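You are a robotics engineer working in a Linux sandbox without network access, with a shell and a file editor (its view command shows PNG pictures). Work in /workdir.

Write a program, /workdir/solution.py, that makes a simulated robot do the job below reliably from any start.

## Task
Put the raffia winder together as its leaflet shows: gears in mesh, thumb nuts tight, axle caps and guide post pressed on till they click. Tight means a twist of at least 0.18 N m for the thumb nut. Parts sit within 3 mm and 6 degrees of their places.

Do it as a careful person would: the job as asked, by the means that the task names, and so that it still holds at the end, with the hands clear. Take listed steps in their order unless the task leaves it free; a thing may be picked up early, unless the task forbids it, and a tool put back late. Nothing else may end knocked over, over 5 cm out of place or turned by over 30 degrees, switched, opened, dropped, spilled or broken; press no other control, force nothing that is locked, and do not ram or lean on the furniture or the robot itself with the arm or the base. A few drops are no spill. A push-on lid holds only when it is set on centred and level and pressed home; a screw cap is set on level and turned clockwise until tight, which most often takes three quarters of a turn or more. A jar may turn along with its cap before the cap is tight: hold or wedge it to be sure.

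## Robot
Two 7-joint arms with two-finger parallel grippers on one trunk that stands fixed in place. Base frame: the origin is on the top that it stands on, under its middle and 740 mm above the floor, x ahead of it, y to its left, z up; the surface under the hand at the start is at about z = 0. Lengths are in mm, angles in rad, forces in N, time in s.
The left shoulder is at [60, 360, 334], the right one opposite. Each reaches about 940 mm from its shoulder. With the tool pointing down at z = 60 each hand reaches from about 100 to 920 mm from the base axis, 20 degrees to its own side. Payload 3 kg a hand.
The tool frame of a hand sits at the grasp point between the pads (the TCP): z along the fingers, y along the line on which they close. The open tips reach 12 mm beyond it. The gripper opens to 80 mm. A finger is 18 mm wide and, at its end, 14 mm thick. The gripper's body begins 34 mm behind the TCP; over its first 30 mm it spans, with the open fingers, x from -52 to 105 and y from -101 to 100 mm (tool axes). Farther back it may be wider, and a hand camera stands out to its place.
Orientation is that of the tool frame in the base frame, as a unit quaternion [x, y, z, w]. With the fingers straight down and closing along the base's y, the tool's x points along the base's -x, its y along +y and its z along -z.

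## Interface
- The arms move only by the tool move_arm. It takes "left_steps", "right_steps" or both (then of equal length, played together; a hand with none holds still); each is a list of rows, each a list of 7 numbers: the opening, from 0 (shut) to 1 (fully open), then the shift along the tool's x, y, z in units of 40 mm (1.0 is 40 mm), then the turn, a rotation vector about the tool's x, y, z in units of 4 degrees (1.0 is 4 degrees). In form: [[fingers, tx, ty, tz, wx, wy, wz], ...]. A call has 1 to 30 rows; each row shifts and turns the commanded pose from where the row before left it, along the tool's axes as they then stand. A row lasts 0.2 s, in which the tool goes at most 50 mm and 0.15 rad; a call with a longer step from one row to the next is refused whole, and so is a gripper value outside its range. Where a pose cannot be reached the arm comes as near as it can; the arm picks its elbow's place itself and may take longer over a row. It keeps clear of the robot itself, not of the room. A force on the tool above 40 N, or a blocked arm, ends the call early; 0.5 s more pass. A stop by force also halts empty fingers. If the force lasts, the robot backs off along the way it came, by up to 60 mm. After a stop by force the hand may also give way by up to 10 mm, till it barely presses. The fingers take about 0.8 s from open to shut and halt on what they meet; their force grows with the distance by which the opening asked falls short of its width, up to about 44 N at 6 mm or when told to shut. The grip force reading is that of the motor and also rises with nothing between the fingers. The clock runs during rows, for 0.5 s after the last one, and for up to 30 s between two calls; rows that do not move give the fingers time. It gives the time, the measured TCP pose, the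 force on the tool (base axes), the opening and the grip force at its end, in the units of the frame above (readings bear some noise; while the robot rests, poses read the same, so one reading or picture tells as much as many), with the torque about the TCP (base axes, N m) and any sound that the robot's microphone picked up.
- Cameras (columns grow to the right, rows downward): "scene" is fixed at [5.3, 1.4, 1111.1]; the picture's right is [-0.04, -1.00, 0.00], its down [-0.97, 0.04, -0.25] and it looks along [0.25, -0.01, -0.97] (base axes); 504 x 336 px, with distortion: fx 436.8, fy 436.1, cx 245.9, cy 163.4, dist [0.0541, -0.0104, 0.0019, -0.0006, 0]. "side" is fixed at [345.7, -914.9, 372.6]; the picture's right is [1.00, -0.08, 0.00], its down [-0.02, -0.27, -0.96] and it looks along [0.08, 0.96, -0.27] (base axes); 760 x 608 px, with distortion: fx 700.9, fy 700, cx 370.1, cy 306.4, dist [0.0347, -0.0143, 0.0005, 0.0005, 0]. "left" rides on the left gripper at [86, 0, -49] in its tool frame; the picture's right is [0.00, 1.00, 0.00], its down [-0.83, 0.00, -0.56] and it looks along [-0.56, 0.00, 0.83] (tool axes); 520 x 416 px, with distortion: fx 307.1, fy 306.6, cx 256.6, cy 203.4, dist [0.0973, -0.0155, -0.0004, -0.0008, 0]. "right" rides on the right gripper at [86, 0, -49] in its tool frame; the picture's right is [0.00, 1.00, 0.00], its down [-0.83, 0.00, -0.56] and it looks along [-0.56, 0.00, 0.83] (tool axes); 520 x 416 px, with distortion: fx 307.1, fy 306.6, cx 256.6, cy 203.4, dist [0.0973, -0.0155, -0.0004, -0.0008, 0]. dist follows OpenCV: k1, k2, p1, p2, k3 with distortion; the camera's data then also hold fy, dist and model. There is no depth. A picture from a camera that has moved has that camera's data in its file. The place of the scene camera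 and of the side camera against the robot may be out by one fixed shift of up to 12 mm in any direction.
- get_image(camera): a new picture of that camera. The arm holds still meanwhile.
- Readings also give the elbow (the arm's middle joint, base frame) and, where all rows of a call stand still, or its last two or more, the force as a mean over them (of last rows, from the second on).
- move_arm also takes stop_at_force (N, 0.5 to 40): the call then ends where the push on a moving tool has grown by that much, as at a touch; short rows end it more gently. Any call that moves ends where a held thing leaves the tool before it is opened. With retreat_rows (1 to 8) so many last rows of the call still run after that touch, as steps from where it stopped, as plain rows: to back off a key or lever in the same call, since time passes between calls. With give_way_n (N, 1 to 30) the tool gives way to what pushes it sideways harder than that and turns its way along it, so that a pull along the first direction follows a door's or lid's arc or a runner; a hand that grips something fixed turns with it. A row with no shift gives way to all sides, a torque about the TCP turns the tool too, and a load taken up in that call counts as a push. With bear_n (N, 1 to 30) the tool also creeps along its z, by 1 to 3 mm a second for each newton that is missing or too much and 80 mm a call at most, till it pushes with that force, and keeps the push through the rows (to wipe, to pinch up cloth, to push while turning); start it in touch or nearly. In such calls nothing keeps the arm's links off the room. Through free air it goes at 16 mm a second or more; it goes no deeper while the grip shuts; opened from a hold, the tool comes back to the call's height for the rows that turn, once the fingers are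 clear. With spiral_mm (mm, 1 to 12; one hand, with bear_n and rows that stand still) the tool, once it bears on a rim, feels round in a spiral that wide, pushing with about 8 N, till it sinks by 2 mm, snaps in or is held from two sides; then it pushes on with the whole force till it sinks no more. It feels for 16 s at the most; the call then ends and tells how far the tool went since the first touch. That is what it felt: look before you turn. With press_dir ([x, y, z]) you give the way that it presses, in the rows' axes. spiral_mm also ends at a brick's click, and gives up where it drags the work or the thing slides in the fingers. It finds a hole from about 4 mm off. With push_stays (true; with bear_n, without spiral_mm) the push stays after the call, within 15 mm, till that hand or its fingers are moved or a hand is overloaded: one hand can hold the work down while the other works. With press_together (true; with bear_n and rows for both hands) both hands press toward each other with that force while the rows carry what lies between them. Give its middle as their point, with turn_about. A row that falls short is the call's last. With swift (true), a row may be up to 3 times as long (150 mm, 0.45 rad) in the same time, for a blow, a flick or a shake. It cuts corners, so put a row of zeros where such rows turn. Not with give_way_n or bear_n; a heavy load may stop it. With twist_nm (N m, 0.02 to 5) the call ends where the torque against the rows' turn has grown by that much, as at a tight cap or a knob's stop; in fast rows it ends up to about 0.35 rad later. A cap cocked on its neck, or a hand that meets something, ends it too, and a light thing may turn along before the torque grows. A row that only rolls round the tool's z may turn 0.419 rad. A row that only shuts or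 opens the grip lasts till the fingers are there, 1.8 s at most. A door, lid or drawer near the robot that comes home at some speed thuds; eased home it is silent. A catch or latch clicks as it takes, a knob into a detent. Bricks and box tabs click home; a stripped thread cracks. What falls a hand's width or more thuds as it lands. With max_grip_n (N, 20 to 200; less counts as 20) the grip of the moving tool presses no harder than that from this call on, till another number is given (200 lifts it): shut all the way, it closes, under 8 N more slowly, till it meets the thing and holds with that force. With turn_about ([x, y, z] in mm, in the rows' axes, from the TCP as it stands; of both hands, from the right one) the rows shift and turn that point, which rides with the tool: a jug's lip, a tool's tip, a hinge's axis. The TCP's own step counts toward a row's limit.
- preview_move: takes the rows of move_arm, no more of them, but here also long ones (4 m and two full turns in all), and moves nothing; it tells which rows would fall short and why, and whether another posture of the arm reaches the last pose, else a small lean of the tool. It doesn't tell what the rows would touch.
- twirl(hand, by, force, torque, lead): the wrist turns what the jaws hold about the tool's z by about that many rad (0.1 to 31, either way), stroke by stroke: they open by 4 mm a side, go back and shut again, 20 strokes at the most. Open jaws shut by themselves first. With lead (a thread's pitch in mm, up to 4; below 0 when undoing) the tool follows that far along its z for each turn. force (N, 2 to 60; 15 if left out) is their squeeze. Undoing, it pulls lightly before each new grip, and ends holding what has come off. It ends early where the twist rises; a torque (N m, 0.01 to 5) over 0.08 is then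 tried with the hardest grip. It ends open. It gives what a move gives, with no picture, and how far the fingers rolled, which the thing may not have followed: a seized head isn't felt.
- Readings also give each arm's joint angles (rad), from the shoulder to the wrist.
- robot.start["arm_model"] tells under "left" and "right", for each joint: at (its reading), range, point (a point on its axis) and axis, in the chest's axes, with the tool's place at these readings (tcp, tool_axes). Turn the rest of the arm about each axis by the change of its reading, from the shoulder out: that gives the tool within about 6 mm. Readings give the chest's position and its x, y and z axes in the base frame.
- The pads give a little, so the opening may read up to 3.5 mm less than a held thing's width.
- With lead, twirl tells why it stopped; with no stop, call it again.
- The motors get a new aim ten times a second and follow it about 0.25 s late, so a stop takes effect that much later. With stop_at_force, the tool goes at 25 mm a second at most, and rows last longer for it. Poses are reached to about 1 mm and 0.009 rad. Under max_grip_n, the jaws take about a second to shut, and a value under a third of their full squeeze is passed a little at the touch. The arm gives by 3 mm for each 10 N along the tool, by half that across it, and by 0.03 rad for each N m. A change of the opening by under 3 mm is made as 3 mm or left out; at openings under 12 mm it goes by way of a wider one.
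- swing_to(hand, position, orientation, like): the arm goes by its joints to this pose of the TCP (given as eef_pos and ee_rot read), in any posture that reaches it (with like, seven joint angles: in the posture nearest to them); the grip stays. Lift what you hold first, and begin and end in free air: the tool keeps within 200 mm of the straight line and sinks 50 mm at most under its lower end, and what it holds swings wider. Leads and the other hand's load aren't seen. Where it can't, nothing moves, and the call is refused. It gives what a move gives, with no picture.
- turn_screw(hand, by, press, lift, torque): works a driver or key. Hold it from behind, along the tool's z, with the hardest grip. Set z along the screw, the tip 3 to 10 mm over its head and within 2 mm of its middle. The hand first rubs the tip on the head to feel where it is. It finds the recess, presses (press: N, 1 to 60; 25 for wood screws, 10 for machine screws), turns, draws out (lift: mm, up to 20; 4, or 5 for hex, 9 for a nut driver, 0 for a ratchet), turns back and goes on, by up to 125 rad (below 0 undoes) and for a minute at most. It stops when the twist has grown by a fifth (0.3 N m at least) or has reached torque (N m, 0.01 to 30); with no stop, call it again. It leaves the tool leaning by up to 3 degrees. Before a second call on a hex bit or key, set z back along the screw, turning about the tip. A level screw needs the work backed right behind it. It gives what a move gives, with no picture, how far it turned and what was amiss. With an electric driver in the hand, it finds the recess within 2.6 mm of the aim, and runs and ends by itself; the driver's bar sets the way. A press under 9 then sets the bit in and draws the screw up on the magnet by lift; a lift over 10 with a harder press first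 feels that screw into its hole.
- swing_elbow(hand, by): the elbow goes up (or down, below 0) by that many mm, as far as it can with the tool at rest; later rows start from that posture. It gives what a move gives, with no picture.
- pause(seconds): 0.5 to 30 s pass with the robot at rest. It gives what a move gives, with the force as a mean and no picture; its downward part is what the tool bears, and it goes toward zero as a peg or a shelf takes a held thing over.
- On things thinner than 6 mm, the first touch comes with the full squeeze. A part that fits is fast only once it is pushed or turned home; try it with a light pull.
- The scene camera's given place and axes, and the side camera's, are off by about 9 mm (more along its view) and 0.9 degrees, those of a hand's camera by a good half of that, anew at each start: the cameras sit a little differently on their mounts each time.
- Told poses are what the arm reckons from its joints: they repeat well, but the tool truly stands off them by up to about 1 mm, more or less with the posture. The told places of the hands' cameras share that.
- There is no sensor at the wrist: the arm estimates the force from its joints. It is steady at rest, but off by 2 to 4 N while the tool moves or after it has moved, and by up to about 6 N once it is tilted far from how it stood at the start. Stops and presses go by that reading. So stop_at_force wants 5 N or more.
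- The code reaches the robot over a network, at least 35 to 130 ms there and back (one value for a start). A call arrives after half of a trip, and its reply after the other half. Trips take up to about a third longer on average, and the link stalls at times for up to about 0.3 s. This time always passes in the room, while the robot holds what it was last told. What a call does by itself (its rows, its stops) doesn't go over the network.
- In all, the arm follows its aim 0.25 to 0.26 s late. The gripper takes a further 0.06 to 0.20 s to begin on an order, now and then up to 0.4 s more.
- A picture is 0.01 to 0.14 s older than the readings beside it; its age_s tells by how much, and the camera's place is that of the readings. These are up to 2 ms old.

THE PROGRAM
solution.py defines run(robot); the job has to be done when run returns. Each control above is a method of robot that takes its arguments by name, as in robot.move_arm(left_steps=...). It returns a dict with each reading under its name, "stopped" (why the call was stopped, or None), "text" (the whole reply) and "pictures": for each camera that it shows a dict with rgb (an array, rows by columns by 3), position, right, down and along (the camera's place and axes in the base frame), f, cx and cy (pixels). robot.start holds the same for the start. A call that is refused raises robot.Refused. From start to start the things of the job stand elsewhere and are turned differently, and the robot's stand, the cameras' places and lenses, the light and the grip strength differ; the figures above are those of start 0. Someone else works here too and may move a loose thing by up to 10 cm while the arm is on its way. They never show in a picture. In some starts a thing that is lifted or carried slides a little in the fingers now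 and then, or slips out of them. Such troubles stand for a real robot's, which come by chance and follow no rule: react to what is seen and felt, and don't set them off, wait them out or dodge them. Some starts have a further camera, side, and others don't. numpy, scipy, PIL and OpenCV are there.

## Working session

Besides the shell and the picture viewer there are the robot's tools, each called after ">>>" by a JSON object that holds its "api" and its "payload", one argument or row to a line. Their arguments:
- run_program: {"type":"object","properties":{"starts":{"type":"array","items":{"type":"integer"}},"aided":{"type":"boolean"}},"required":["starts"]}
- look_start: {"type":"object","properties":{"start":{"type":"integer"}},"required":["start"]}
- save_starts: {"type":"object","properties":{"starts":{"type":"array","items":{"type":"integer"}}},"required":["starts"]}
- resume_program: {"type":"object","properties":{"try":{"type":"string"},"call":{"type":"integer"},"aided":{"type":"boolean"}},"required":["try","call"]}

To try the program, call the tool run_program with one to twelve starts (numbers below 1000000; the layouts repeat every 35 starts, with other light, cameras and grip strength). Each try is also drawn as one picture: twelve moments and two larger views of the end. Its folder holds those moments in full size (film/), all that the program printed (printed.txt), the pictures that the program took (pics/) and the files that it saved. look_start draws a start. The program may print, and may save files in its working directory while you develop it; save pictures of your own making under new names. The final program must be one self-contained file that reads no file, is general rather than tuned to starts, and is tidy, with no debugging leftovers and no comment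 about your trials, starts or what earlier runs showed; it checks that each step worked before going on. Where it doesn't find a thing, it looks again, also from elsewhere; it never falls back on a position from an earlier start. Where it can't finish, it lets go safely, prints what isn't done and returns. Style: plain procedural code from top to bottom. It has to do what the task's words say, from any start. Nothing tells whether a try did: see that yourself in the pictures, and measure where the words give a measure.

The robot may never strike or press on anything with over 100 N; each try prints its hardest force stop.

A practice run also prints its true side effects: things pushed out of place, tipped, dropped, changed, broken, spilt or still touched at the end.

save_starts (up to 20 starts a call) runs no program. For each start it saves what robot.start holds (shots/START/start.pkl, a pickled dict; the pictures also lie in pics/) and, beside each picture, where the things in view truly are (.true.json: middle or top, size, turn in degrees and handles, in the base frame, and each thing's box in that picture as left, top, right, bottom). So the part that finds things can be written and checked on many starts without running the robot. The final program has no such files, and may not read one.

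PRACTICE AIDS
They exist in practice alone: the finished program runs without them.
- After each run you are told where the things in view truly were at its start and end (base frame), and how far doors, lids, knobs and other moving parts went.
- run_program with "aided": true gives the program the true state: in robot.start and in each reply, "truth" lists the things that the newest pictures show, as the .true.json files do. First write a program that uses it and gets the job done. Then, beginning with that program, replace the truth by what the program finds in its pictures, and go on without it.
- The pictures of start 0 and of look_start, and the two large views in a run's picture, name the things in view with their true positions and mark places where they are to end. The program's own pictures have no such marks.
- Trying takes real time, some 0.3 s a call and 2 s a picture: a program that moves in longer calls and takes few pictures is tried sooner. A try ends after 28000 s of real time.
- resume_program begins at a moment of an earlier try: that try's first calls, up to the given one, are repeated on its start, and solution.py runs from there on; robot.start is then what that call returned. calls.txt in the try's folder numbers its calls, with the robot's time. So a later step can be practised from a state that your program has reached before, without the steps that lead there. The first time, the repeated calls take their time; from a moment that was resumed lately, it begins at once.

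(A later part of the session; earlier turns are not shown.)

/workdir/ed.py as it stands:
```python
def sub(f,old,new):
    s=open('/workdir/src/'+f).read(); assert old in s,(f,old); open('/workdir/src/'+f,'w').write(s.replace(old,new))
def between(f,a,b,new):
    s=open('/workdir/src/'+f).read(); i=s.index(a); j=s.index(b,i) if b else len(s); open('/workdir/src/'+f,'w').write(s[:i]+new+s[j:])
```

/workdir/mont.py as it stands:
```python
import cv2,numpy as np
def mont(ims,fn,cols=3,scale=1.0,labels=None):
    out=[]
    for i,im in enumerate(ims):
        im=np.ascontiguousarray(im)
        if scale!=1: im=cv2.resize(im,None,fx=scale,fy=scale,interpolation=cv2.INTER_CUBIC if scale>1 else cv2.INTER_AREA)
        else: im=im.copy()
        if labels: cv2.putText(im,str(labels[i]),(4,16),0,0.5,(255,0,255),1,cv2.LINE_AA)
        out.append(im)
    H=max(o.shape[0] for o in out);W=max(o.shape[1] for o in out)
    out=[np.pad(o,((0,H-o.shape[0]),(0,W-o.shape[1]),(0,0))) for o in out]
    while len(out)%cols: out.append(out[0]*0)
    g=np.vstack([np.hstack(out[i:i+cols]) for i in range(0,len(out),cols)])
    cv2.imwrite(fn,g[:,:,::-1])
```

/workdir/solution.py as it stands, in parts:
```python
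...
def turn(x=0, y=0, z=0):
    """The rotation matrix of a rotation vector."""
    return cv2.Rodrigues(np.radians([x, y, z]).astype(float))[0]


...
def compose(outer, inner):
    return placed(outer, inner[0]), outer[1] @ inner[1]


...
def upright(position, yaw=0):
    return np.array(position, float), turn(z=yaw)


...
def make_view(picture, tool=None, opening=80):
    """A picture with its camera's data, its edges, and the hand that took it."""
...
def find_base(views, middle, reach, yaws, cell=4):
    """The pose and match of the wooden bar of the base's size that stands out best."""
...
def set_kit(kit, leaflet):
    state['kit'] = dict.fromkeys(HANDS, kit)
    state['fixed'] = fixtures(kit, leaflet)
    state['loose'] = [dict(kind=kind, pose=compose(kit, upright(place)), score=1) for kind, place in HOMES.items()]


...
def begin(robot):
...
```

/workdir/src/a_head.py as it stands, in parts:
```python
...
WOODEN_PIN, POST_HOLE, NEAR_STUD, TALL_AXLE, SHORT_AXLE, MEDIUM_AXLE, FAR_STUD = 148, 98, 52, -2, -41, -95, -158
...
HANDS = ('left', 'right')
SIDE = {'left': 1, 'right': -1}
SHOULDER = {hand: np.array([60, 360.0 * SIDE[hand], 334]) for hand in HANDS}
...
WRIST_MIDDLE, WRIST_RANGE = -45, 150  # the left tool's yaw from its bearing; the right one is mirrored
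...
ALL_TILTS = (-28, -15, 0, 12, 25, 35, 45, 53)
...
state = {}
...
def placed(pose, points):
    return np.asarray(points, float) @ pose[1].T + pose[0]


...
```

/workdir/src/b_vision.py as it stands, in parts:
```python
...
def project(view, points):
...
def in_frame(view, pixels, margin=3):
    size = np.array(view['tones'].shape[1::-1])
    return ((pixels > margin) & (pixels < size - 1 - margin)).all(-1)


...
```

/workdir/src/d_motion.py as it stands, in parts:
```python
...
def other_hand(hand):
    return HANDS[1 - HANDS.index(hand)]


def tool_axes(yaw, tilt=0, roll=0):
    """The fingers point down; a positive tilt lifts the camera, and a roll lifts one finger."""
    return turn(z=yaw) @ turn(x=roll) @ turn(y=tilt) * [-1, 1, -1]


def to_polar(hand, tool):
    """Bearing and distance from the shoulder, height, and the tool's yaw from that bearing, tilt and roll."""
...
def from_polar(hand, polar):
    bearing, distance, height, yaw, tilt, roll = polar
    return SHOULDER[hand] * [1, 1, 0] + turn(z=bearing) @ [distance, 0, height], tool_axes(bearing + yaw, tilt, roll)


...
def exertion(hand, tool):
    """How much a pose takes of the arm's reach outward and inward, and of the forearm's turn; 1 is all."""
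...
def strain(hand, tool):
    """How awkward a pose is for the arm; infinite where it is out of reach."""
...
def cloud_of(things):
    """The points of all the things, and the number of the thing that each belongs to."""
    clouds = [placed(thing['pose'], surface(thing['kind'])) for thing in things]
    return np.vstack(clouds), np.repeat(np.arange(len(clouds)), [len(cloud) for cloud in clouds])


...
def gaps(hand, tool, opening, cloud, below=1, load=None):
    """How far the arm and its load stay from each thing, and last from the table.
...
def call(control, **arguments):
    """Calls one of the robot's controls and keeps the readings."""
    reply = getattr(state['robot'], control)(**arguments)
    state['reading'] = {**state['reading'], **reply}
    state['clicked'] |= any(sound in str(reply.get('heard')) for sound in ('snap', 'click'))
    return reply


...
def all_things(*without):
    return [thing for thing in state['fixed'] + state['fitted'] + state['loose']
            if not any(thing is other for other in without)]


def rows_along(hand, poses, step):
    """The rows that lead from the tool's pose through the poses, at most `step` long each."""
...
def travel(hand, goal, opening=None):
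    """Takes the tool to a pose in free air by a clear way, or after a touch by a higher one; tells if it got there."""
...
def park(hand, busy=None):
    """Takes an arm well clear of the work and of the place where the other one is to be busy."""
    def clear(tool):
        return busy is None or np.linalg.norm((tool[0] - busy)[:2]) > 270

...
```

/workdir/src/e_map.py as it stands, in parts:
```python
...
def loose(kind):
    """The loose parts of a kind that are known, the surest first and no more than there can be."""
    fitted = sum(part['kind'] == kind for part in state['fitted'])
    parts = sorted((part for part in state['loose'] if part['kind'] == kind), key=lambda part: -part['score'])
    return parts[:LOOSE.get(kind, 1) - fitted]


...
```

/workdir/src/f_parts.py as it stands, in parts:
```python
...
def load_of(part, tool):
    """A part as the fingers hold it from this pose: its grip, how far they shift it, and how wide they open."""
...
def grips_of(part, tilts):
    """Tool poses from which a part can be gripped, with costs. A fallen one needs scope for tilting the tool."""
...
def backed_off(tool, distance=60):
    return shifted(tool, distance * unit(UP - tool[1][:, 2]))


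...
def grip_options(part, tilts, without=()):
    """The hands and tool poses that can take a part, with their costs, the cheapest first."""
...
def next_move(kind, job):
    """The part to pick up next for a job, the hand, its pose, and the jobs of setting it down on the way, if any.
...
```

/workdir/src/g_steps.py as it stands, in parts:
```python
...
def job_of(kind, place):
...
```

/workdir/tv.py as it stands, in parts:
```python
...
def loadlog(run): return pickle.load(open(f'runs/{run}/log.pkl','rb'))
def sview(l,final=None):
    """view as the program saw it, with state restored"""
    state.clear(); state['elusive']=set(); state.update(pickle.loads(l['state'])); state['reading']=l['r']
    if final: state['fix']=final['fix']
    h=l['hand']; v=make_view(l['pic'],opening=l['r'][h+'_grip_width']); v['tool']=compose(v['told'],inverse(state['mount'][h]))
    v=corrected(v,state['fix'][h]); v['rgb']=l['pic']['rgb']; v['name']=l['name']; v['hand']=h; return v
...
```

View /workdir/v/a.png

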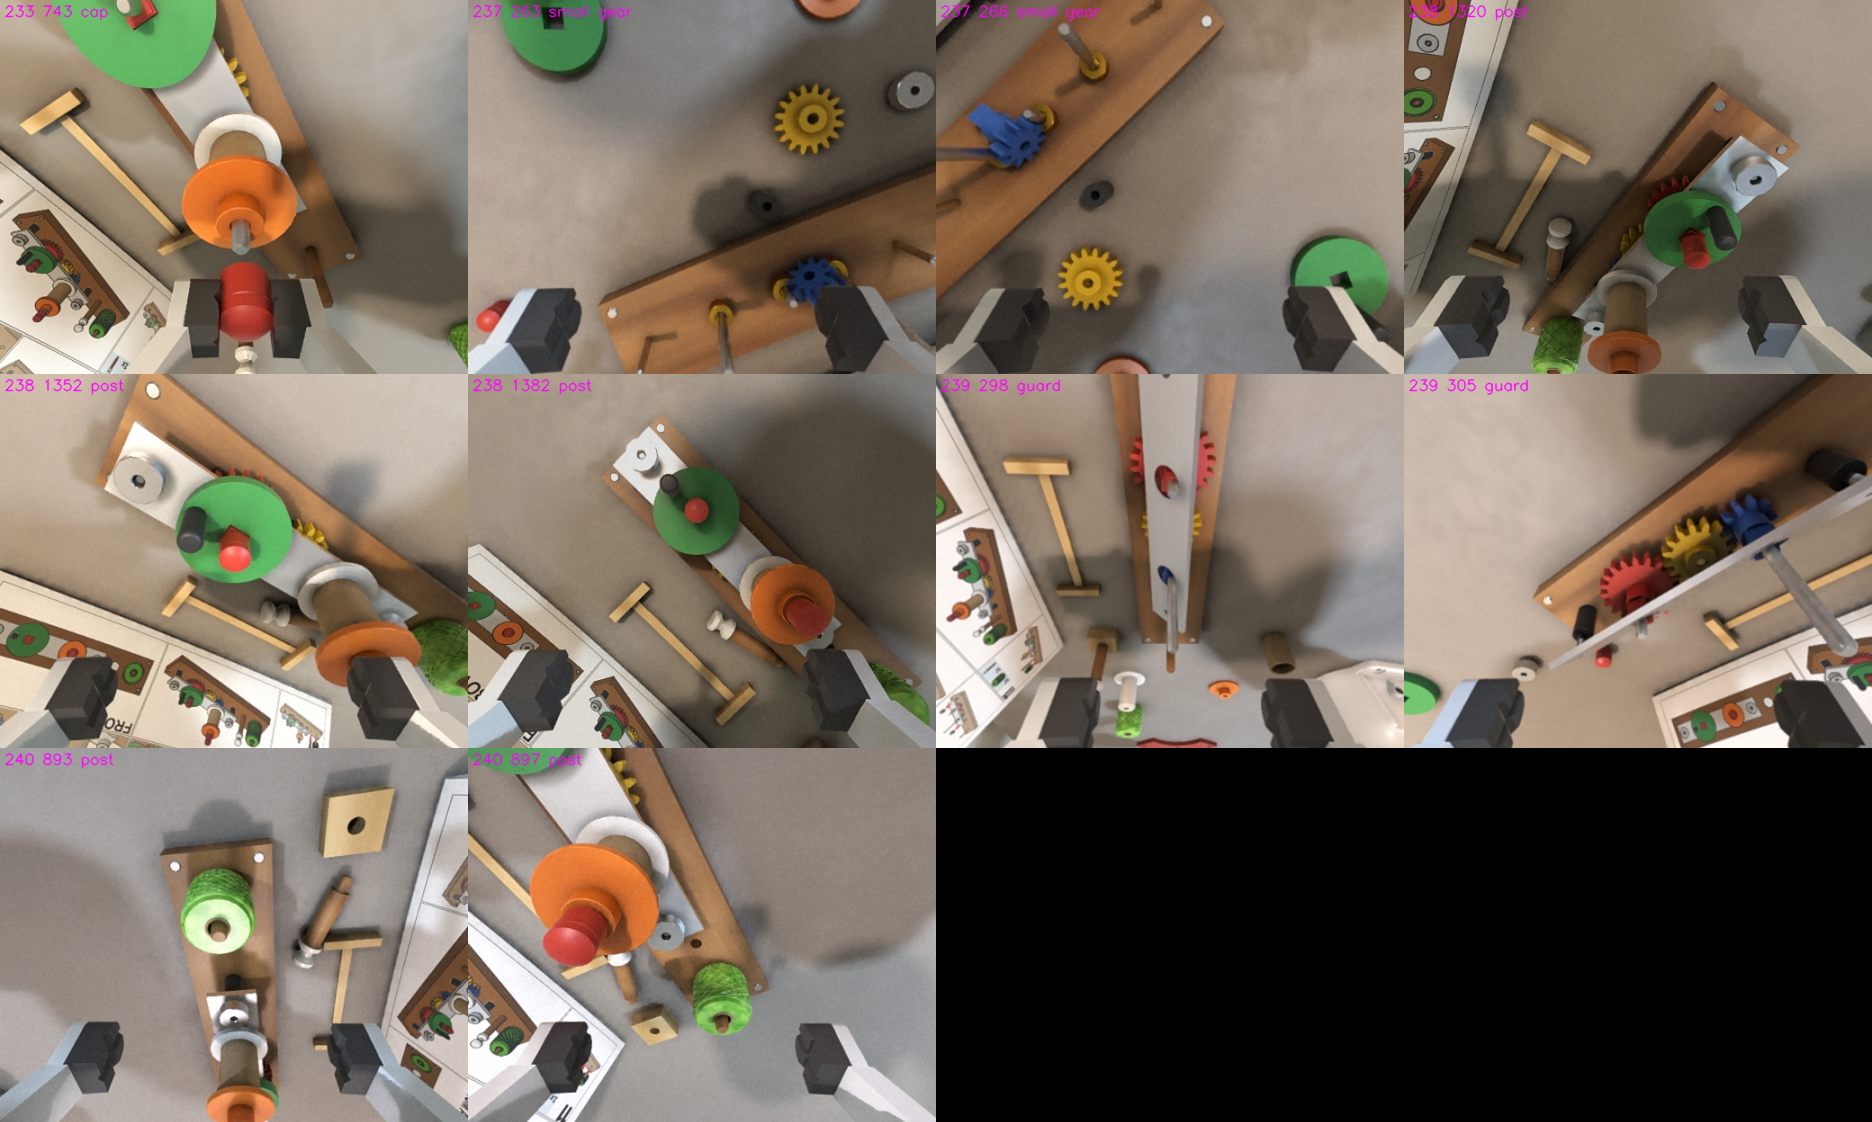

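```bash
cd /workdir && export OMP_NUM_THREADS=1 OPENBLAS_NUM_THREADS=1 PYTHONPATH=.:$PYTHONPATH; grep -v -E "swing|PREVIEW|ELBOW" runs/062_start235/dev.txt | awk -F'[][]' '$2<=460' | cut -c1-200; cat > t.py <<'E'
from tv import *
def keep(s,ns):
    L=loadlog('062_start'+s); out=[l for l in L if any(a<=int(l['name'].split()[0])<=b for a,b in ns)]
    pickle.dump(out[:45],open(f'fall/k{s}.pkl','wb')); return out
keep('237',[(250,330)]);keep('238',[(1280,1480)]);keep('239',[(285,410)]);keep('240',[(879,903)]);keep('235',[(75,130),(440,500)])
a=keep('232',[(300,582)][:1]); b=keep('233',[(640,760)])
ims=[];lab=[]
for L,p in ((a,[185,-340,8]),(b,[184,349,9])):
    c=[]
    for l in L:
        v=sview(l); u=project(v,np.array(p,float))
        if in_frame(v,u,30): c.append((np.linalg.norm(v['camera'][0]-p),l))
    for d,l in sorted(c,key=lambda x:x[0])[:2]: ims.append(l['pic']['rgb']);lab.append(l['name'])
mont(ims,'v/a.png',4,0.9,lab)
E
python t.py
```

```text
[46] calib right [  3.8   5.3 -14.2   0.1   0.2   0.3] [ 384.3 -135.3    0. ] 0.02 5
[72] calib left [ 2.8  1.8 14.3  0.4  0.4 -0.6] [ 384.7 -135.5    0. ] 0.03 5
[72] search [] []
[72] survey leaflet [array([170.,   3.,   0.])] guard:1.00 post:1.00 wheel:0.79 spool:0.80 flange:0.78 core:0.80 cap:0.86 reel:0.64 middle gear:0.63 large gear:0.52 cap:0.82 bush:0.81 pillar:0.83 bush
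[72] ===== 0 bush t 91.2
[75] pick bush [228.8  16.8  -0.1] l382 y34 t0 ro0 score 0.83 False w 30.0 err [ 5.8 50.8 -0.4] tilt 0
[81] pick bush [223.1 -34.8  -0.2] l427 y8 t0 ro0 score 0.89 True w 17.5 err [ 0.1 -0.8 -0.6] tilt 0
[83] DROP bush [ 385.5 -137.7  170.1] kit [  0.8  -2.2 170.1] 0
[88] on pin [-0.1  0.2  1.9] yaw 0.0 match 0.04 err [   0.6   -0.4 -113.5] tilt 16
[88] on pin [ 0.  -0.4  8.1] yaw 0.0 match 0.07 err [   0.7   -0.9 -107.2] tilt 16
[88] on pin [ 0.  -0.4  8.1] yaw 0.0 match 0.07 err [   0.7   -0.9 -107.2] tilt 16
[88] stuck False
[88] caught False
[88] search ['bush'] []
[424] found [([311.0, 111.0, -0.0], 0, 0.81, 'err [-0.4 -0.  -0.5] tilt 0'), ([288.0, -473.0, -0.0], 0, 0.81, 'err [ 0.1  0.3 -0.4] tilt 0')]
[430] pick bush [311.2 110.   -0.3] l353 y-15 t0 ro0 score 0.81 True w 16.7 err [ 0.2 -1.  -0.6] tilt 0
[433] grip 0.67 moved [ 0.6 -0.  -0.5] [-0.  -0.1  0. ] err [ 0.4 -0.5  0.2] tilt 0
[433] over l596 y-3 t0 ro-0 seat [ 384.8 -137.6   17.9] shift [ 0.5 -0.3 -0.1]
[435]   move_ l [ 386.4 -139.4  156.3] F [-0.9  1.   0.5] Mz 0.07 w 16.7 |  | heard: thud
[436]   move_ l [ 386.4 -139.1  150.6] F [ 0.   0.1 -0.3] Mz -0.03 w 16.7 | row 6 (left hand): the force on the tool changed by as much as was asked; the comman | 
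[437]   move_ l [ 385.9 -138.9  103.9] F [-0.2  0.4  1.2] Mz 0.01 w 16.7 | row 2 (left hand): it sank and bears again, or is held from two sides; the commanded | the left tool went since the first tou
[437] lowered True 89.8 off [-0.   0.2]
[440] on pin [ 0.3 -0.   0.1] yaw 0.2 match 0.52 err [ 0.1 -0.6 -0.3] tilt 0
[440] on pin [-0.  -0.1 10.6] yaw 0.2 match 0.64 err [-0.2 -0.7  0.2] tilt 0
[454] on pin [-0.  -0.  -2.1] yaw 0.2 match 0.36 err [-0.2 -0.6 -2.6] tilt 0
[454] on pin [0.1 0.2 8.3] yaw 0.2 match 0.56 err [-0.1 -0.4  7.9] tilt 0
[457] on pin [-0.2  0.3 -2.3] yaw 0.2 match 0.37 err [-0.3 -0.2 -2.8] tilt 0
[457] on pin [-0.3  0.1  7.9] yaw 0.2 match 0.56 err [-0.5 -0.5  7.5] tilt 0
[457] on pin [-0.  -0.1 10.6] yaw 0.2 match 0.64 err [-0.2 -0.7  0.2] tilt 0
[457] stuck True
[457] confirm False seat yaw 0.2
```

View /workdir/v/a.png

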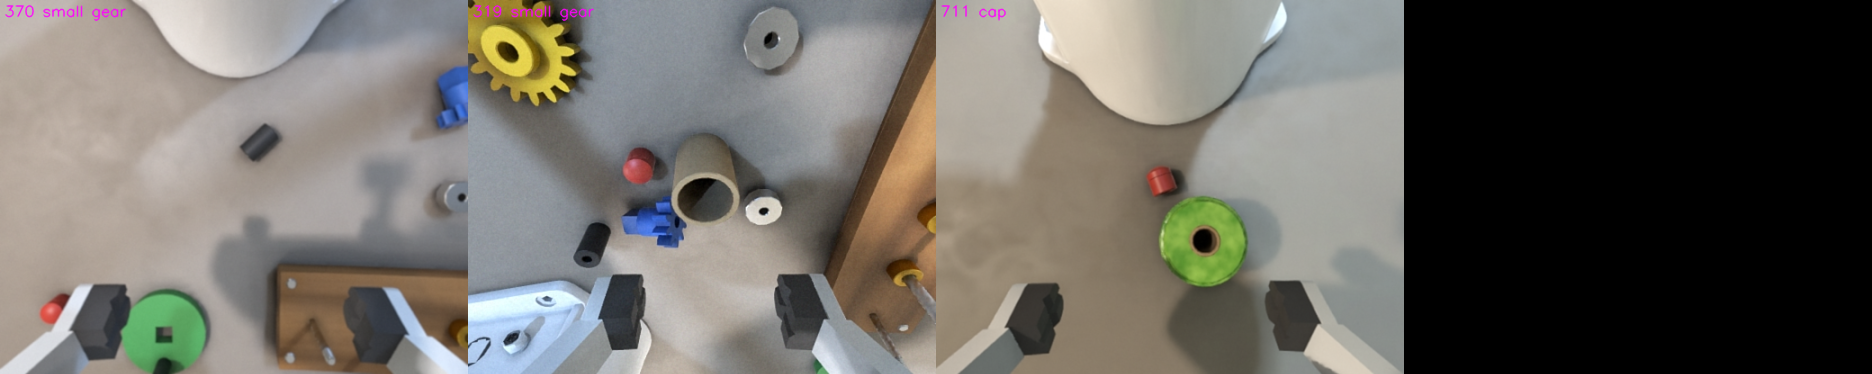

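```bash
cd /workdir && export OMP_NUM_THREADS=1 OPENBLAS_NUM_THREADS=1 PYTHONPATH=.:$PYTHONPATH; cat > t.py <<'E'
from ed import *
between('d_motion.py','def strain(hand, tool):','@functools.cache\ndef surface','''def strain(hand, tool):
    """How awkward a pose is for the arm; infinite where it is out of reach or too near the other arm's foot."""
    yaw = to_polar(hand, tool)[3]
    hand_line = placed(tool, [[0, 0, 0], [0, 0, -207]])
    tips, flange = 235 / np.linalg.norm((hand_line - SHOULDER[other_hand(hand)])[:, :2], axis=1)
    hunch = 224 / np.linalg.norm((placed(tool, [0, 0, -125]) - SHOULDER[hand])[:2])
    limits = np.array([abs(yaw - WRIST_MIDDLE * SIDE[hand]) / WRIST_RANGE, flange, hunch, *exertion(hand, tool)])
    cost = (yaw / 250) ** 2 + limits ** [8, 8, 40, 8, 16, 2] @ [1, 1, 4, 2, 3, 2] + 8 * (tips > 1)
    return cost if limits.max() < 1 else np.inf


''')
E
python t.py; cat > t2.py <<'E'
from tv import *
def _d(h, t):
    c = to_polar(h, t); return f'{h[0]}{c[1]:.0f} y{c[3]:.0f} t{c[4]:.0f} ro{c[5]:.0f}'
for run,i,kind,place in (('062_start232',7,'pillar',FAR_STUD),('062_start233',16,'cap',MEDIUM_AXLE)):
    state.clear();state.update(pickle.load(open(f'runs/{run}/state_{i}.pkl','rb')))
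    for p in loose(kind):
        print(p['pose'][0],p['pose'][1][:,2],p['score'],[(round(o[0],1),_d(o[1],o[2])) for o in grip_options(p,ALL_TILTS)[:4]])
    t=time.time();m=next_move(kind,job_of(kind,place));print(m[0] and m[0]['kind'],m[1] and _d(m[1],m[2]),time.time()-t)
E
python t2.py
```

```text
[ 196.09 -350.42    8.92] [-0.69  0.73  0.  ] 0.6649988334326677 []
None None 0.032427310943603516
[183.53 349.1    9.05] [-0.97 -0.25  0.  ] 0.5740588686618412 []
None None 0.07243943214416504
```

```bash
cd /workdir && export OMP_NUM_THREADS=1 OPENBLAS_NUM_THREADS=1 PYTHONPATH=.:$PYTHONPATH; cat > t2.py <<'E'
from tv import *
def _d(h, t):
    c = to_polar(h, t); return f'{h[0]}{c[1]:.0f} y{c[3]:.0f} t{c[4]:.0f} ro{c[5]:.0f}'
def limits(hand,tool):
    yaw = to_polar(hand, tool)[3]
    hand_line = placed(tool, [[0, 0, 0], [0, 0, -207]])
    tips, flange = 235 / np.linalg.norm((hand_line - SHOULDER[other_hand(hand)])[:, :2], axis=1)
    hunch = 224 / np.linalg.norm((placed(tool, [0, 0, -125]) - SHOULDER[hand])[:2])
    return np.array([abs(yaw - WRIST_MIDDLE * SIDE[hand]) / WRIST_RANGE, flange, hunch, *exertion(hand, tool)])
if __name__=='__main__':
  for run,i,kind,place in (('062_start232',7,'pillar',FAR_STUD),('062_start233',16,'cap',MEDIUM_AXLE)):
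    state.clear();state.update(pickle.load(open(f'runs/{run}/state_{i}.pkl','rb')))
    T=all_things();cloud=cloud_of(T)
    for p in loose(kind):
        R=[]
        for (tool,c),h in itertools.product(grips_of(p,ALL_TILTS),HANDS):
            g=gaps(h,tool,load_of(p,tool)['opening'],cloud)
            R.append((limits(h,tool).max(),_d(h,tool),limits(h,tool),round(g.min()),(T+[dict(kind='table')])[g.argmin()]['kind'],limits(h,backed_off(tool)).max().round(2)))
        for r in sorted(R,key=lambda r:r[0])[:9]: print(*r[1:])
        print()
E
python t2.py; cat reach.py | head -30; cat kin.py | head -60
```

```text
r133 y33 t53 ro0 [0.08 0.37 1.   0.37 0.82 0.2 ] 0 base 0.9
r131 y34 t53 ro0 [0.08 0.37 1.01 0.37 0.82 0.2 ] 0 base 0.91
l714 y33 t35 ro0 [0.52 1.07 0.29 1.06 0.29 0.23] 6 pillar 1.07
r131 y34 t45 ro0 [0.07 0.37 1.07 0.33 0.94 0.23] 0 base 0.97
r132 y-53 t53 ro0 [0.65 0.27 1.08 0.35 0.88 0.33] 1 table 0.97
l711 y-57 t-28 ro0 [0.08 1.08 0.33 0.84 0.36 0.67] 5 table 1.02
r130 y-54 t53 ro0 [0.66 0.27 1.09 0.34 0.89 0.33] 1 table 0.98
l714 y33 t45 ro0 [0.52 0.96 0.28 1.11 0.28 0.27] 6 pillar 1.13
l710 y123 t45 ro0 [1.12 0.89 0.34 0.83 0.37 1.09] 0 base 1.11

r717 y-66 t35 ro0 [0.74 1.01 0.3  0.99 0.31 0.39] 0 spool 1.0
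l123 y20 t53 ro0 [0.43 0.29 1.02 0.37 0.82 0.11] 0 spool 0.91
r718 y-66 t45 ro0 [0.74 0.9  0.3  1.02 0.3  0.46] 0 spool 1.03
l120 y20 t53 ro0 [0.43 0.29 1.03 0.37 0.83 0.11] 0 spool 0.92
r718 y-66 t53 ro0 [0.74 0.84 0.29 1.05 0.29 0.5 ] 0 spool 1.06
r719 y-66 t53 ro0 [0.74 0.83 0.29 1.05 0.29 0.5 ] 0 spool 1.06
l120 y20 t45 ro0 [0.44 0.3  1.09 0.32 0.95 0.13] 0 spool 0.99
r717 y114 t-28 ro0 [0.46 1.11 0.3  0.97 0.31 0.35] 0 spool 1.04
r717 y-66 t25 ro0 [0.74 1.16 0.3  0.96 0.32 0.32] 0 pedestal 1.09

from kin import *
SH={'left':np.array([60,360.]),'right':np.array([60,-360.])}
T={'brass bush':[-2,-41,-95],'small gear':[-2],'middle gear':[-41],'large gear':[-95],'pillar':[52,-158],'thumb nut':[52,-158],'gear guard':[-62],'reel':[-2],'hand wheel':[-95],'card core':[-2],'top flange':[-2],'small raffia spool':[148]}
for i in range(35):
    t=json.load(open(f'shots/{i}/pics/000_scene.true.json'))['things']
    g=[x for x in t if x['name']=='gear guard'][0]
    R=Rz(g['yaw']+90)[:2,:2];c=np.array(g['centre'][:2])+R@[-115,-5]
    ok=lambda p,h:320<np.linalg.norm(p-SH[h])<770
    out=[]
    for x in t:
        p=np.array(x['centre'][:2]);hs=[h for h in SH if ok(p,h)]
        both=[[h for h in hs if ok(c+R@[0,y],h)] for y in T[x['name']]]
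        rr=[int(np.linalg.norm(p-SH[h])) for h in SH]
        if not hs: out.append('NONE %s %s'%(x['name'].split()[-1],rr))
        elif not all(both): out.append('over %s'%x['name'].split()[-1])
        if np.linalg.norm(p)<170: out.append('mast %s %s'%(x['name'].split()[-1],p))
    print(i,c.round(),[''.join(h[0] for h in SH if ok(c+R@[0,y],h)) for y in (148,98,52,-2,-41,-95,-158)],out)
from lib0 import *
def skew(a): return np.array([[0,-a[2],a[1]],[a[2],0,-a[0]],[-a[1],a[0],0.]])
def rot(v): return cv2.Rodrigues(np.asarray(v,float))[0]
def rotvec(R): return Rot.from_matrix(R).as_rotvec()
def arm(start,h):
    m=start['arm_model'][h]; c=np.array(start['chest position'])
    ax=np.array(m['axis']); ax/=np.linalg.norm(ax,axis=1)[:,None]
    return dict(at=np.array(m['at']),lim=np.array(m['range']),pt=np.array(m['point'])+c,ax=ax,tcp=np.array(m['tcp'])+c,R=Rot.from_matrix(np.array(m['tool_axes']).T).as_matrix())
def fk(A,q):
    R=np.eye(3);t=np.zeros(3);P=[];X=[]
    for i in range(7):
        p=R@A['pt'][i]+t;a=R@A['ax'][i];P.append(p);X.append(a)
        Q=rot(a*(q[i]-A['at'][i]));R=Q@R;t=Q@(t-p)+p
    return R@A['tcp']+t,R@A['R'],np.array(P),np.array(X)
def ik(A,p,R,q,it=60,m=0.03):
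    q=np.array(q,float)
    for _ in range(it):
        p0,R0,P,X=fk(A,q)
        e=np.r_[(p-p0)/300,rotvec(R@R0.T)]
        J=np.vstack([np.cross(X,p0-P).T/300,X.T,np.eye(7)[2]*0.05])
        e=np.r_[e,-q[2]*0.05]
        d=np.linalg.solve(J.T@J+1e-4*np.eye(7),J.T@e)
        d*=min(1,0.4/np.abs(d).max())
        q=np.clip(q+d,A['lim'][:,0]+m,A['lim'][:,1]-m)
        if np.abs(d).max()<1e-4: break
    p0,R0,P,X=fk(A,q)
    return q,np.linalg.norm(p-p0)+300*np.linalg.norm(rotvec(R@R0.T))
```

```bash
cd /workdir && export OMP_NUM_THREADS=1 OPENBLAS_NUM_THREADS=1 PYTHONPATH=.:$PYTHONPATH; cp bak_059/d_motion.py src/d_motion.py; cat > exp3.py <<'E'

def run(robot):
    import re
    begin(robot)
    kit, _ = find_base([make_view(state['robot'].start['pictures']['scene'])], [380, 0], 400, range(-88, 90, 4))
    set_kit(kit, compose(kit, upright([150, 0, 0])))
    for hand in HANDS:
        oth = other_hand(hand); s = SIDE[hand]
        for pb, pd, ph in ((55, 400, 330), (15, 400, 330), (90, 400, 330), (130, 400, 330)):
            park(hand)
            print('park', oth, pb, travel(oth, from_polar(oth, [SIDE[oth] * pb, pd, ph, 0, 0, 0])), state['reading'][oth + '_elbow'])
            state['parked'][oth] = True
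            start = np.array([250, -s * 150, 200.]), tool_axes(-s * 60)
            if not travel(hand, start): print('no start'); continue
            for bearing in (0, 45):
                for yaw, tilt in ((0, 0), (0, 12), (0, 25), (-45, 0), (-45, 25), (-90, 0), (-90, 25)):
                    b = s * bearing
                    axes = tool_axes(180 * 0 + b + s * (-yaw) - 180 * (yaw < -60) * 0, 0)
                    # lean direction: away from the pedestal, turned by -yaw toward the own side
                    lean = b + s * (-yaw)
                    options = [tool_axes(lean, tilt), tool_axes(lean + 180, -tilt)]
                    options = [a for a in options if np.dot(-a[:, 2], turn(z=lean)[:, 0]) >= -1e-6] or [tool_axes(lean, -tilt), tool_axes(lean + 180, tilt)]
                    for axes in options:
                        P = [(SHOULDER[oth] * [1, 1, 0] + turn(z=b) @ [r, 0, 14], axes) for r in range(250, 95, -10)]
                        pol = to_polar(hand, P[8])
                        if abs(pol[3] - WRIST_MIDDLE * s) > 150: continue
                        rows = rows_along(hand, P, 1000)
                        t = call('preview_move', **{hand + '_steps': rows})['text']
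                        off = len(rows) - len(P)
                        print(hand, 'b', bearing, 'lean', yaw, 'y', round(pol[3]), 't', round(pol[4]), 'off', off, '|', t[:170].replace('\n', ' '))
        break
    park('left')
E
cat src/*.py exp3.py > solution.py
```

```text
(no output)
```

>>> {"api": "run_program", "payload": {
  "starts": [0],
  "aided": true
}}

```text
start 0: the program ran to its end; ended at 132 s after 165 calls; force stops 0; side effects: none; picture: runs/063_start0/film.png
truly, at the start (base frame, mm): brass bush middle [229.0, -190.0, 5.0], turned 81.0 degrees; brass bush middle [347.0, 362.0, 5.0], turned 159.0 degrees; brass bush middle [308.0, -293.0, 5.0], turned -148.0 degrees; large gear middle [498.0, -368.0, 20.0], turned -146.0 degrees; small gear middle [231.0, -357.0, 20.0], turned -77.0 degrees; middle gear middle [374.0, -377.0, 9.0], turned 19.0 degrees; pillar middle [137.0, 217.0, 14.0], turned -54.0 degrees; pillar middle [178.0, 302.0, 14.0], turned -158.0 degrees; gear guard middle [500.0, 65.0, 15.0], turned -90.0 degrees; hand wheel middle [252.0, -92.0, 20.0], turned 174.0 degrees; reel middle [488.0, 344.0, 27.0], turned 20.0 degrees; card core middle [85.0, 220.0, 24.0], turned -173.0 degrees; top flange middle [216.0, 163.0, 9.0], turned -141.0 degrees; small raffia spool middle [179.0, 431.0, 25.0], turned -76.0 degrees; thumb nut middle [244.0, 78.0, 7.0], turned -33.0 degrees; thumb nut middle [393.0, -236.0, 7.0], turned 96.0 degrees
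truly, at the end (base frame, mm): brass bush middle [229.0, -190.0, 5.0], turned 81.0 degrees; brass bush middle [347.0, 362.0, 5.0], turned 159.0 degrees; brass bush middle [308.0, -293.0, 5.0], turned -148.0 degrees; large gear middle [498.0, -368.0, 20.0], turned -146.0 degrees; small gear middle [231.0, -357.0, 20.0], turned -77.0 degrees; middle gear middle [374.0, -377.0, 9.0], turned 19.0 degrees; pillar middle [137.0, 217.0, 14.0], turned -54.0 degrees; pillar middle [178.0, 302.0, 14.0], turned -158.0 degrees; gear guard middle [500.0, 65.0, 15.0], turned -90.0 degrees; hand wheel middle [252.0, -92.0, 20.0], turned 174.0 degrees; reel middle [488.0, 344.0, 27.0], turned 20.0 degrees; card core middle [85.0, 220.0, 24.0], turned -173.0 degrees; top flange middle [216.0, 163.0, 9.0], turned -141.0 degrees; small raffia spool middle [179.0, 431.0, 25.0], turned -76.0 degrees; thumb nut middle [244.0, 78.0, 7.0], turned -33.0 degrees; thumb nut middle [393.0, -236.0, 7.0], turned 96.0 degrees
t b 0 lean -90 y -13 t -25 off 0 | left hand would fall short: row 6, 7, 8, 9, 10, 11, 12, 13, 14, 15, 16 (row 6: the arm would meet the robot's body; short by 5.0 mm and 0.0 rad; no clear posture reaches 
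left b 45 lean 0 y -56 t 0 off 0 | left hand would fall short: row 11, 12, 13, 14, 15, 16 (row 11: the arm would meet the robot's body; short by 10.0 mm and 0.0 rad; no clear posture reaches the last pose 
left b 45 lean 0 y -56 t -12 off 0 | left hand would fall short: row 12, 13, 14, 15, 16 (row 12: the arm would meet the robot's body; short by 9.0 mm and 0.0 rad; no clear posture reaches the last pose from 
left b 45 lean 0 y -56 t -25 off 0 | left hand would fall short: row 13, 14, 15, 16 (row 13: the arm would meet the robot's body; short by 5.0 mm and 0.0 rad; no clear posture reaches the last pose from here
left b 45 lean -45 y -191 t 0 off 0 | left hand would fall short: row 1, 2, 3, 4, 5, 6, 7, 8, 9, 10, 11, 12, 13, 14, 15, 16 (row 1: the arm would meet the robot's body; short by 8.0 mm and 0.105 rad; no clear
left b 45 lean -45 y -11 t 0 off 0 | left hand would fall short: row 10, 11, 12, 13, 14, 15, 16 (row 10: the arm would meet the robot's body; short by 10.0 mm and 0.0 rad; no clear posture reaches the last p
left b 45 lean -45 y -191 t 25 off 0 | left hand would fall short: row 11, 12, 13, 14, 15, 16 (row 11: the arm would meet the robot's body; short by 6.0 mm and 0.0 rad; no clear posture reaches the last pose f
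left b 45 lean -45 y -11 t -25 off 0 | left hand would fall short: row 12, 13, 14, 15, 16 (row 12: the arm would meet the robot's body; short by 6.0 mm and 0.0 rad; no clear posture reaches the last pose from 
left b 45 lean -90 y -146 t 0 off 0 | left hand would fall short: row 6, 7, 8, 9, 10, 11, 12, 13, 14, 15, 16 (row 6: the arm would meet the robot's body; short by 7.0 mm and 0.0 rad; no clear posture reaches 
left b 45 lean -90 y 34 t 0 off 0 | left hand would fall short: row 6, 7, 8, 9, 10, 11, 12, 13, 14, 15, 16 (row 6: the arm would meet the robot's body; short by 11.0 mm and 0.0 rad; no clear posture reaches
left b 45 lean -90 y -146 t 25 off 0 | left hand would fall short: row 6, 7, 8, 9, 10, 11, 12, 13, 14, 15, 16 (row 6: the arm would meet the robot's body; short by 8.0 mm and 0.0 rad; no clear posture reaches 
left b 45 lean -90 y 34 t -25 off 0 | left hand would fall short: row 6, 7, 8, 9, 10, 11, 12, 13, 14, 15, 16 (row 6: the arm would meet the robot's body; short by 7.0 mm and 0.0 rad; no clear posture reaches
```

```bash
cd /workdir && ls && wc -l src/* && diff -r src bak_059 | head -150
```

```text
__pycache__
ba0.py
ba1.py
bak_047
bak_048
bak_052
bak_059
cal_a.pkl
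cal_b.pkl
cams.pkl
cmp.py
dev.py
ds.pkl
ds1.py
ds2.py
ds3.py
ds4.py
ds5.py
ds6.py
ds7.py
ds8.py
ds9.py
ds_39.pkl
ds_64.pkl
ed.py
endv.py
ev9.py
evf.py
ex.py
ex2.py
exp.py
exp3.py
extra.py
extra_drop.py
extra_drop2.py
extra_drop3.py
extra_lay.py
extra_long.py
extra_post.py
extra_post2.py
extra_post3.py
fall
fing.pkl
fing.py
fing2.py
fix24.pkl
fv.py
gg.py
hard.py
kin.py
leaflets.pkl
lf.py
lib0.py
mech.py
mk.py
mk.sh
mont.py
nm.py
obs.py
pd.py
pd2.py
pd3.py
pics
pm.py
pr.sh
q.py
q2.py
reach.py
rs.py
runs
rz.py
sh.py
shots
sim.py
solution.py
solution_final_v2.py.txt
src
st.py
st0.py
st2.py
start0
t.py
t1.py
t2.py
tv.py
v
v1.py
v2.py
v3.py
v4.py
v5.py
vis0.py
vis1.py
   365 src/a_head.py
   255 src/b_vision.py
   308 src/c_detect.py
   315 src/d_motion.py
   161 src/e_map.py
   455 src/f_parts.py
   310 src/g_steps.py
  2169 total
diff -r src/b_vision.py bak_059/b_vision.py
206,210c206,207
< def calibrate(views, kit, shift=None):
<     """How a hand's camera sits on its mount and where that hand finds the kit, with the outline's match.
< 
<     Given a guess of the camera's shift, the fingers count only once the base has been fitted.
<     """
---
> def calibrate(views, kit):
>     """How a hand's camera sits on its mount and where that hand finds the kit, with the outline's match."""
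212c209
<     values = np.append(camera_shift(views) if shift is None else shift, np.zeros(6))
---
>     values = np.append(camera_shift(views), np.zeros(6))
225,226c222
<     by_base = [(reach, False) for reach in (14, 14, 11, 11, 8, 8, 6, 4, 3, 2) if shift is not None]
<     for reach, by_fingers in by_base + [(reach, True) for reach in (6, 6, 5, 4, 3, 3, 2, 2)]:
---
>     for reach in (6, 6, 5, 4, 3, 3, 2, 2):
237c233
<                                               in_frame(view, project(seen, points)) * by_fingers / len(views))
---
>                                               in_frame(view, project(seen, points)) / len(views))
diff -r src/e_map.py bak_059/e_map.py
155,159c155,157
<     views, best = [view for view in views if view], (None, None, 0)
<     for shift in [None, *mesh((0, -5, 5), (0, -5, 5), (22, 8, -8, -22))]:
<         if len(views) >= 3 and best[2] < 0.52:
<             best = max(best, calibrate(views, kit, shift), key=lambda found: found[2])
<     if best[2] < 0.4:
---
>     views = [view for view in views if view]
>     fix, kit, match = calibrate(views, kit) if len(views) >= 3 else (None, None, 0)
>     if match < 0.4:
161c159
<     return *best[:2], views
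---
>     return fix, kit, views
diff -r src/f_parts.py bak_059/f_parts.py
126,129d125
< def grip_cost(part, without=()):
<     return min([np.inf] + [option[0] for option in grip_options(part, ALL_TILTS, without)])
< 
< 
274c270
<                     cost += 10 + min(30, grip_cost(left, [part]))
---
>                     cost += 10 + min([30] + [option[0] for option in grip_options(left, ALL_TILTS, [part])])
311,316c307,308
<     """The plan that takes a part well away from a place, and clearly farther than it is."""
<     def nearness(left):
<         before, after = (beside(part['kind'], thing['pose'], place) for thing in (part, left))
<         return (90 / (after + 1)) ** 4 if after > before + 25 else np.inf
< 
<     return aside_plan(part, part['pose'][0], nearness)
---
>     """The plan that takes a part well away from a place."""
>     return aside_plan(part, part['pose'][0], lambda left: (90 / (beside(left['kind'], left['pose'], place) + 1)) ** 4)
337,338c329
<             freed = grip_cost(part, [other])
<             grips = [freed] * bool(freed < grip_cost(part) - 2)
---
>             grips = [option[0] for option in grip_options(part, ALL_TILTS, [other])]
```

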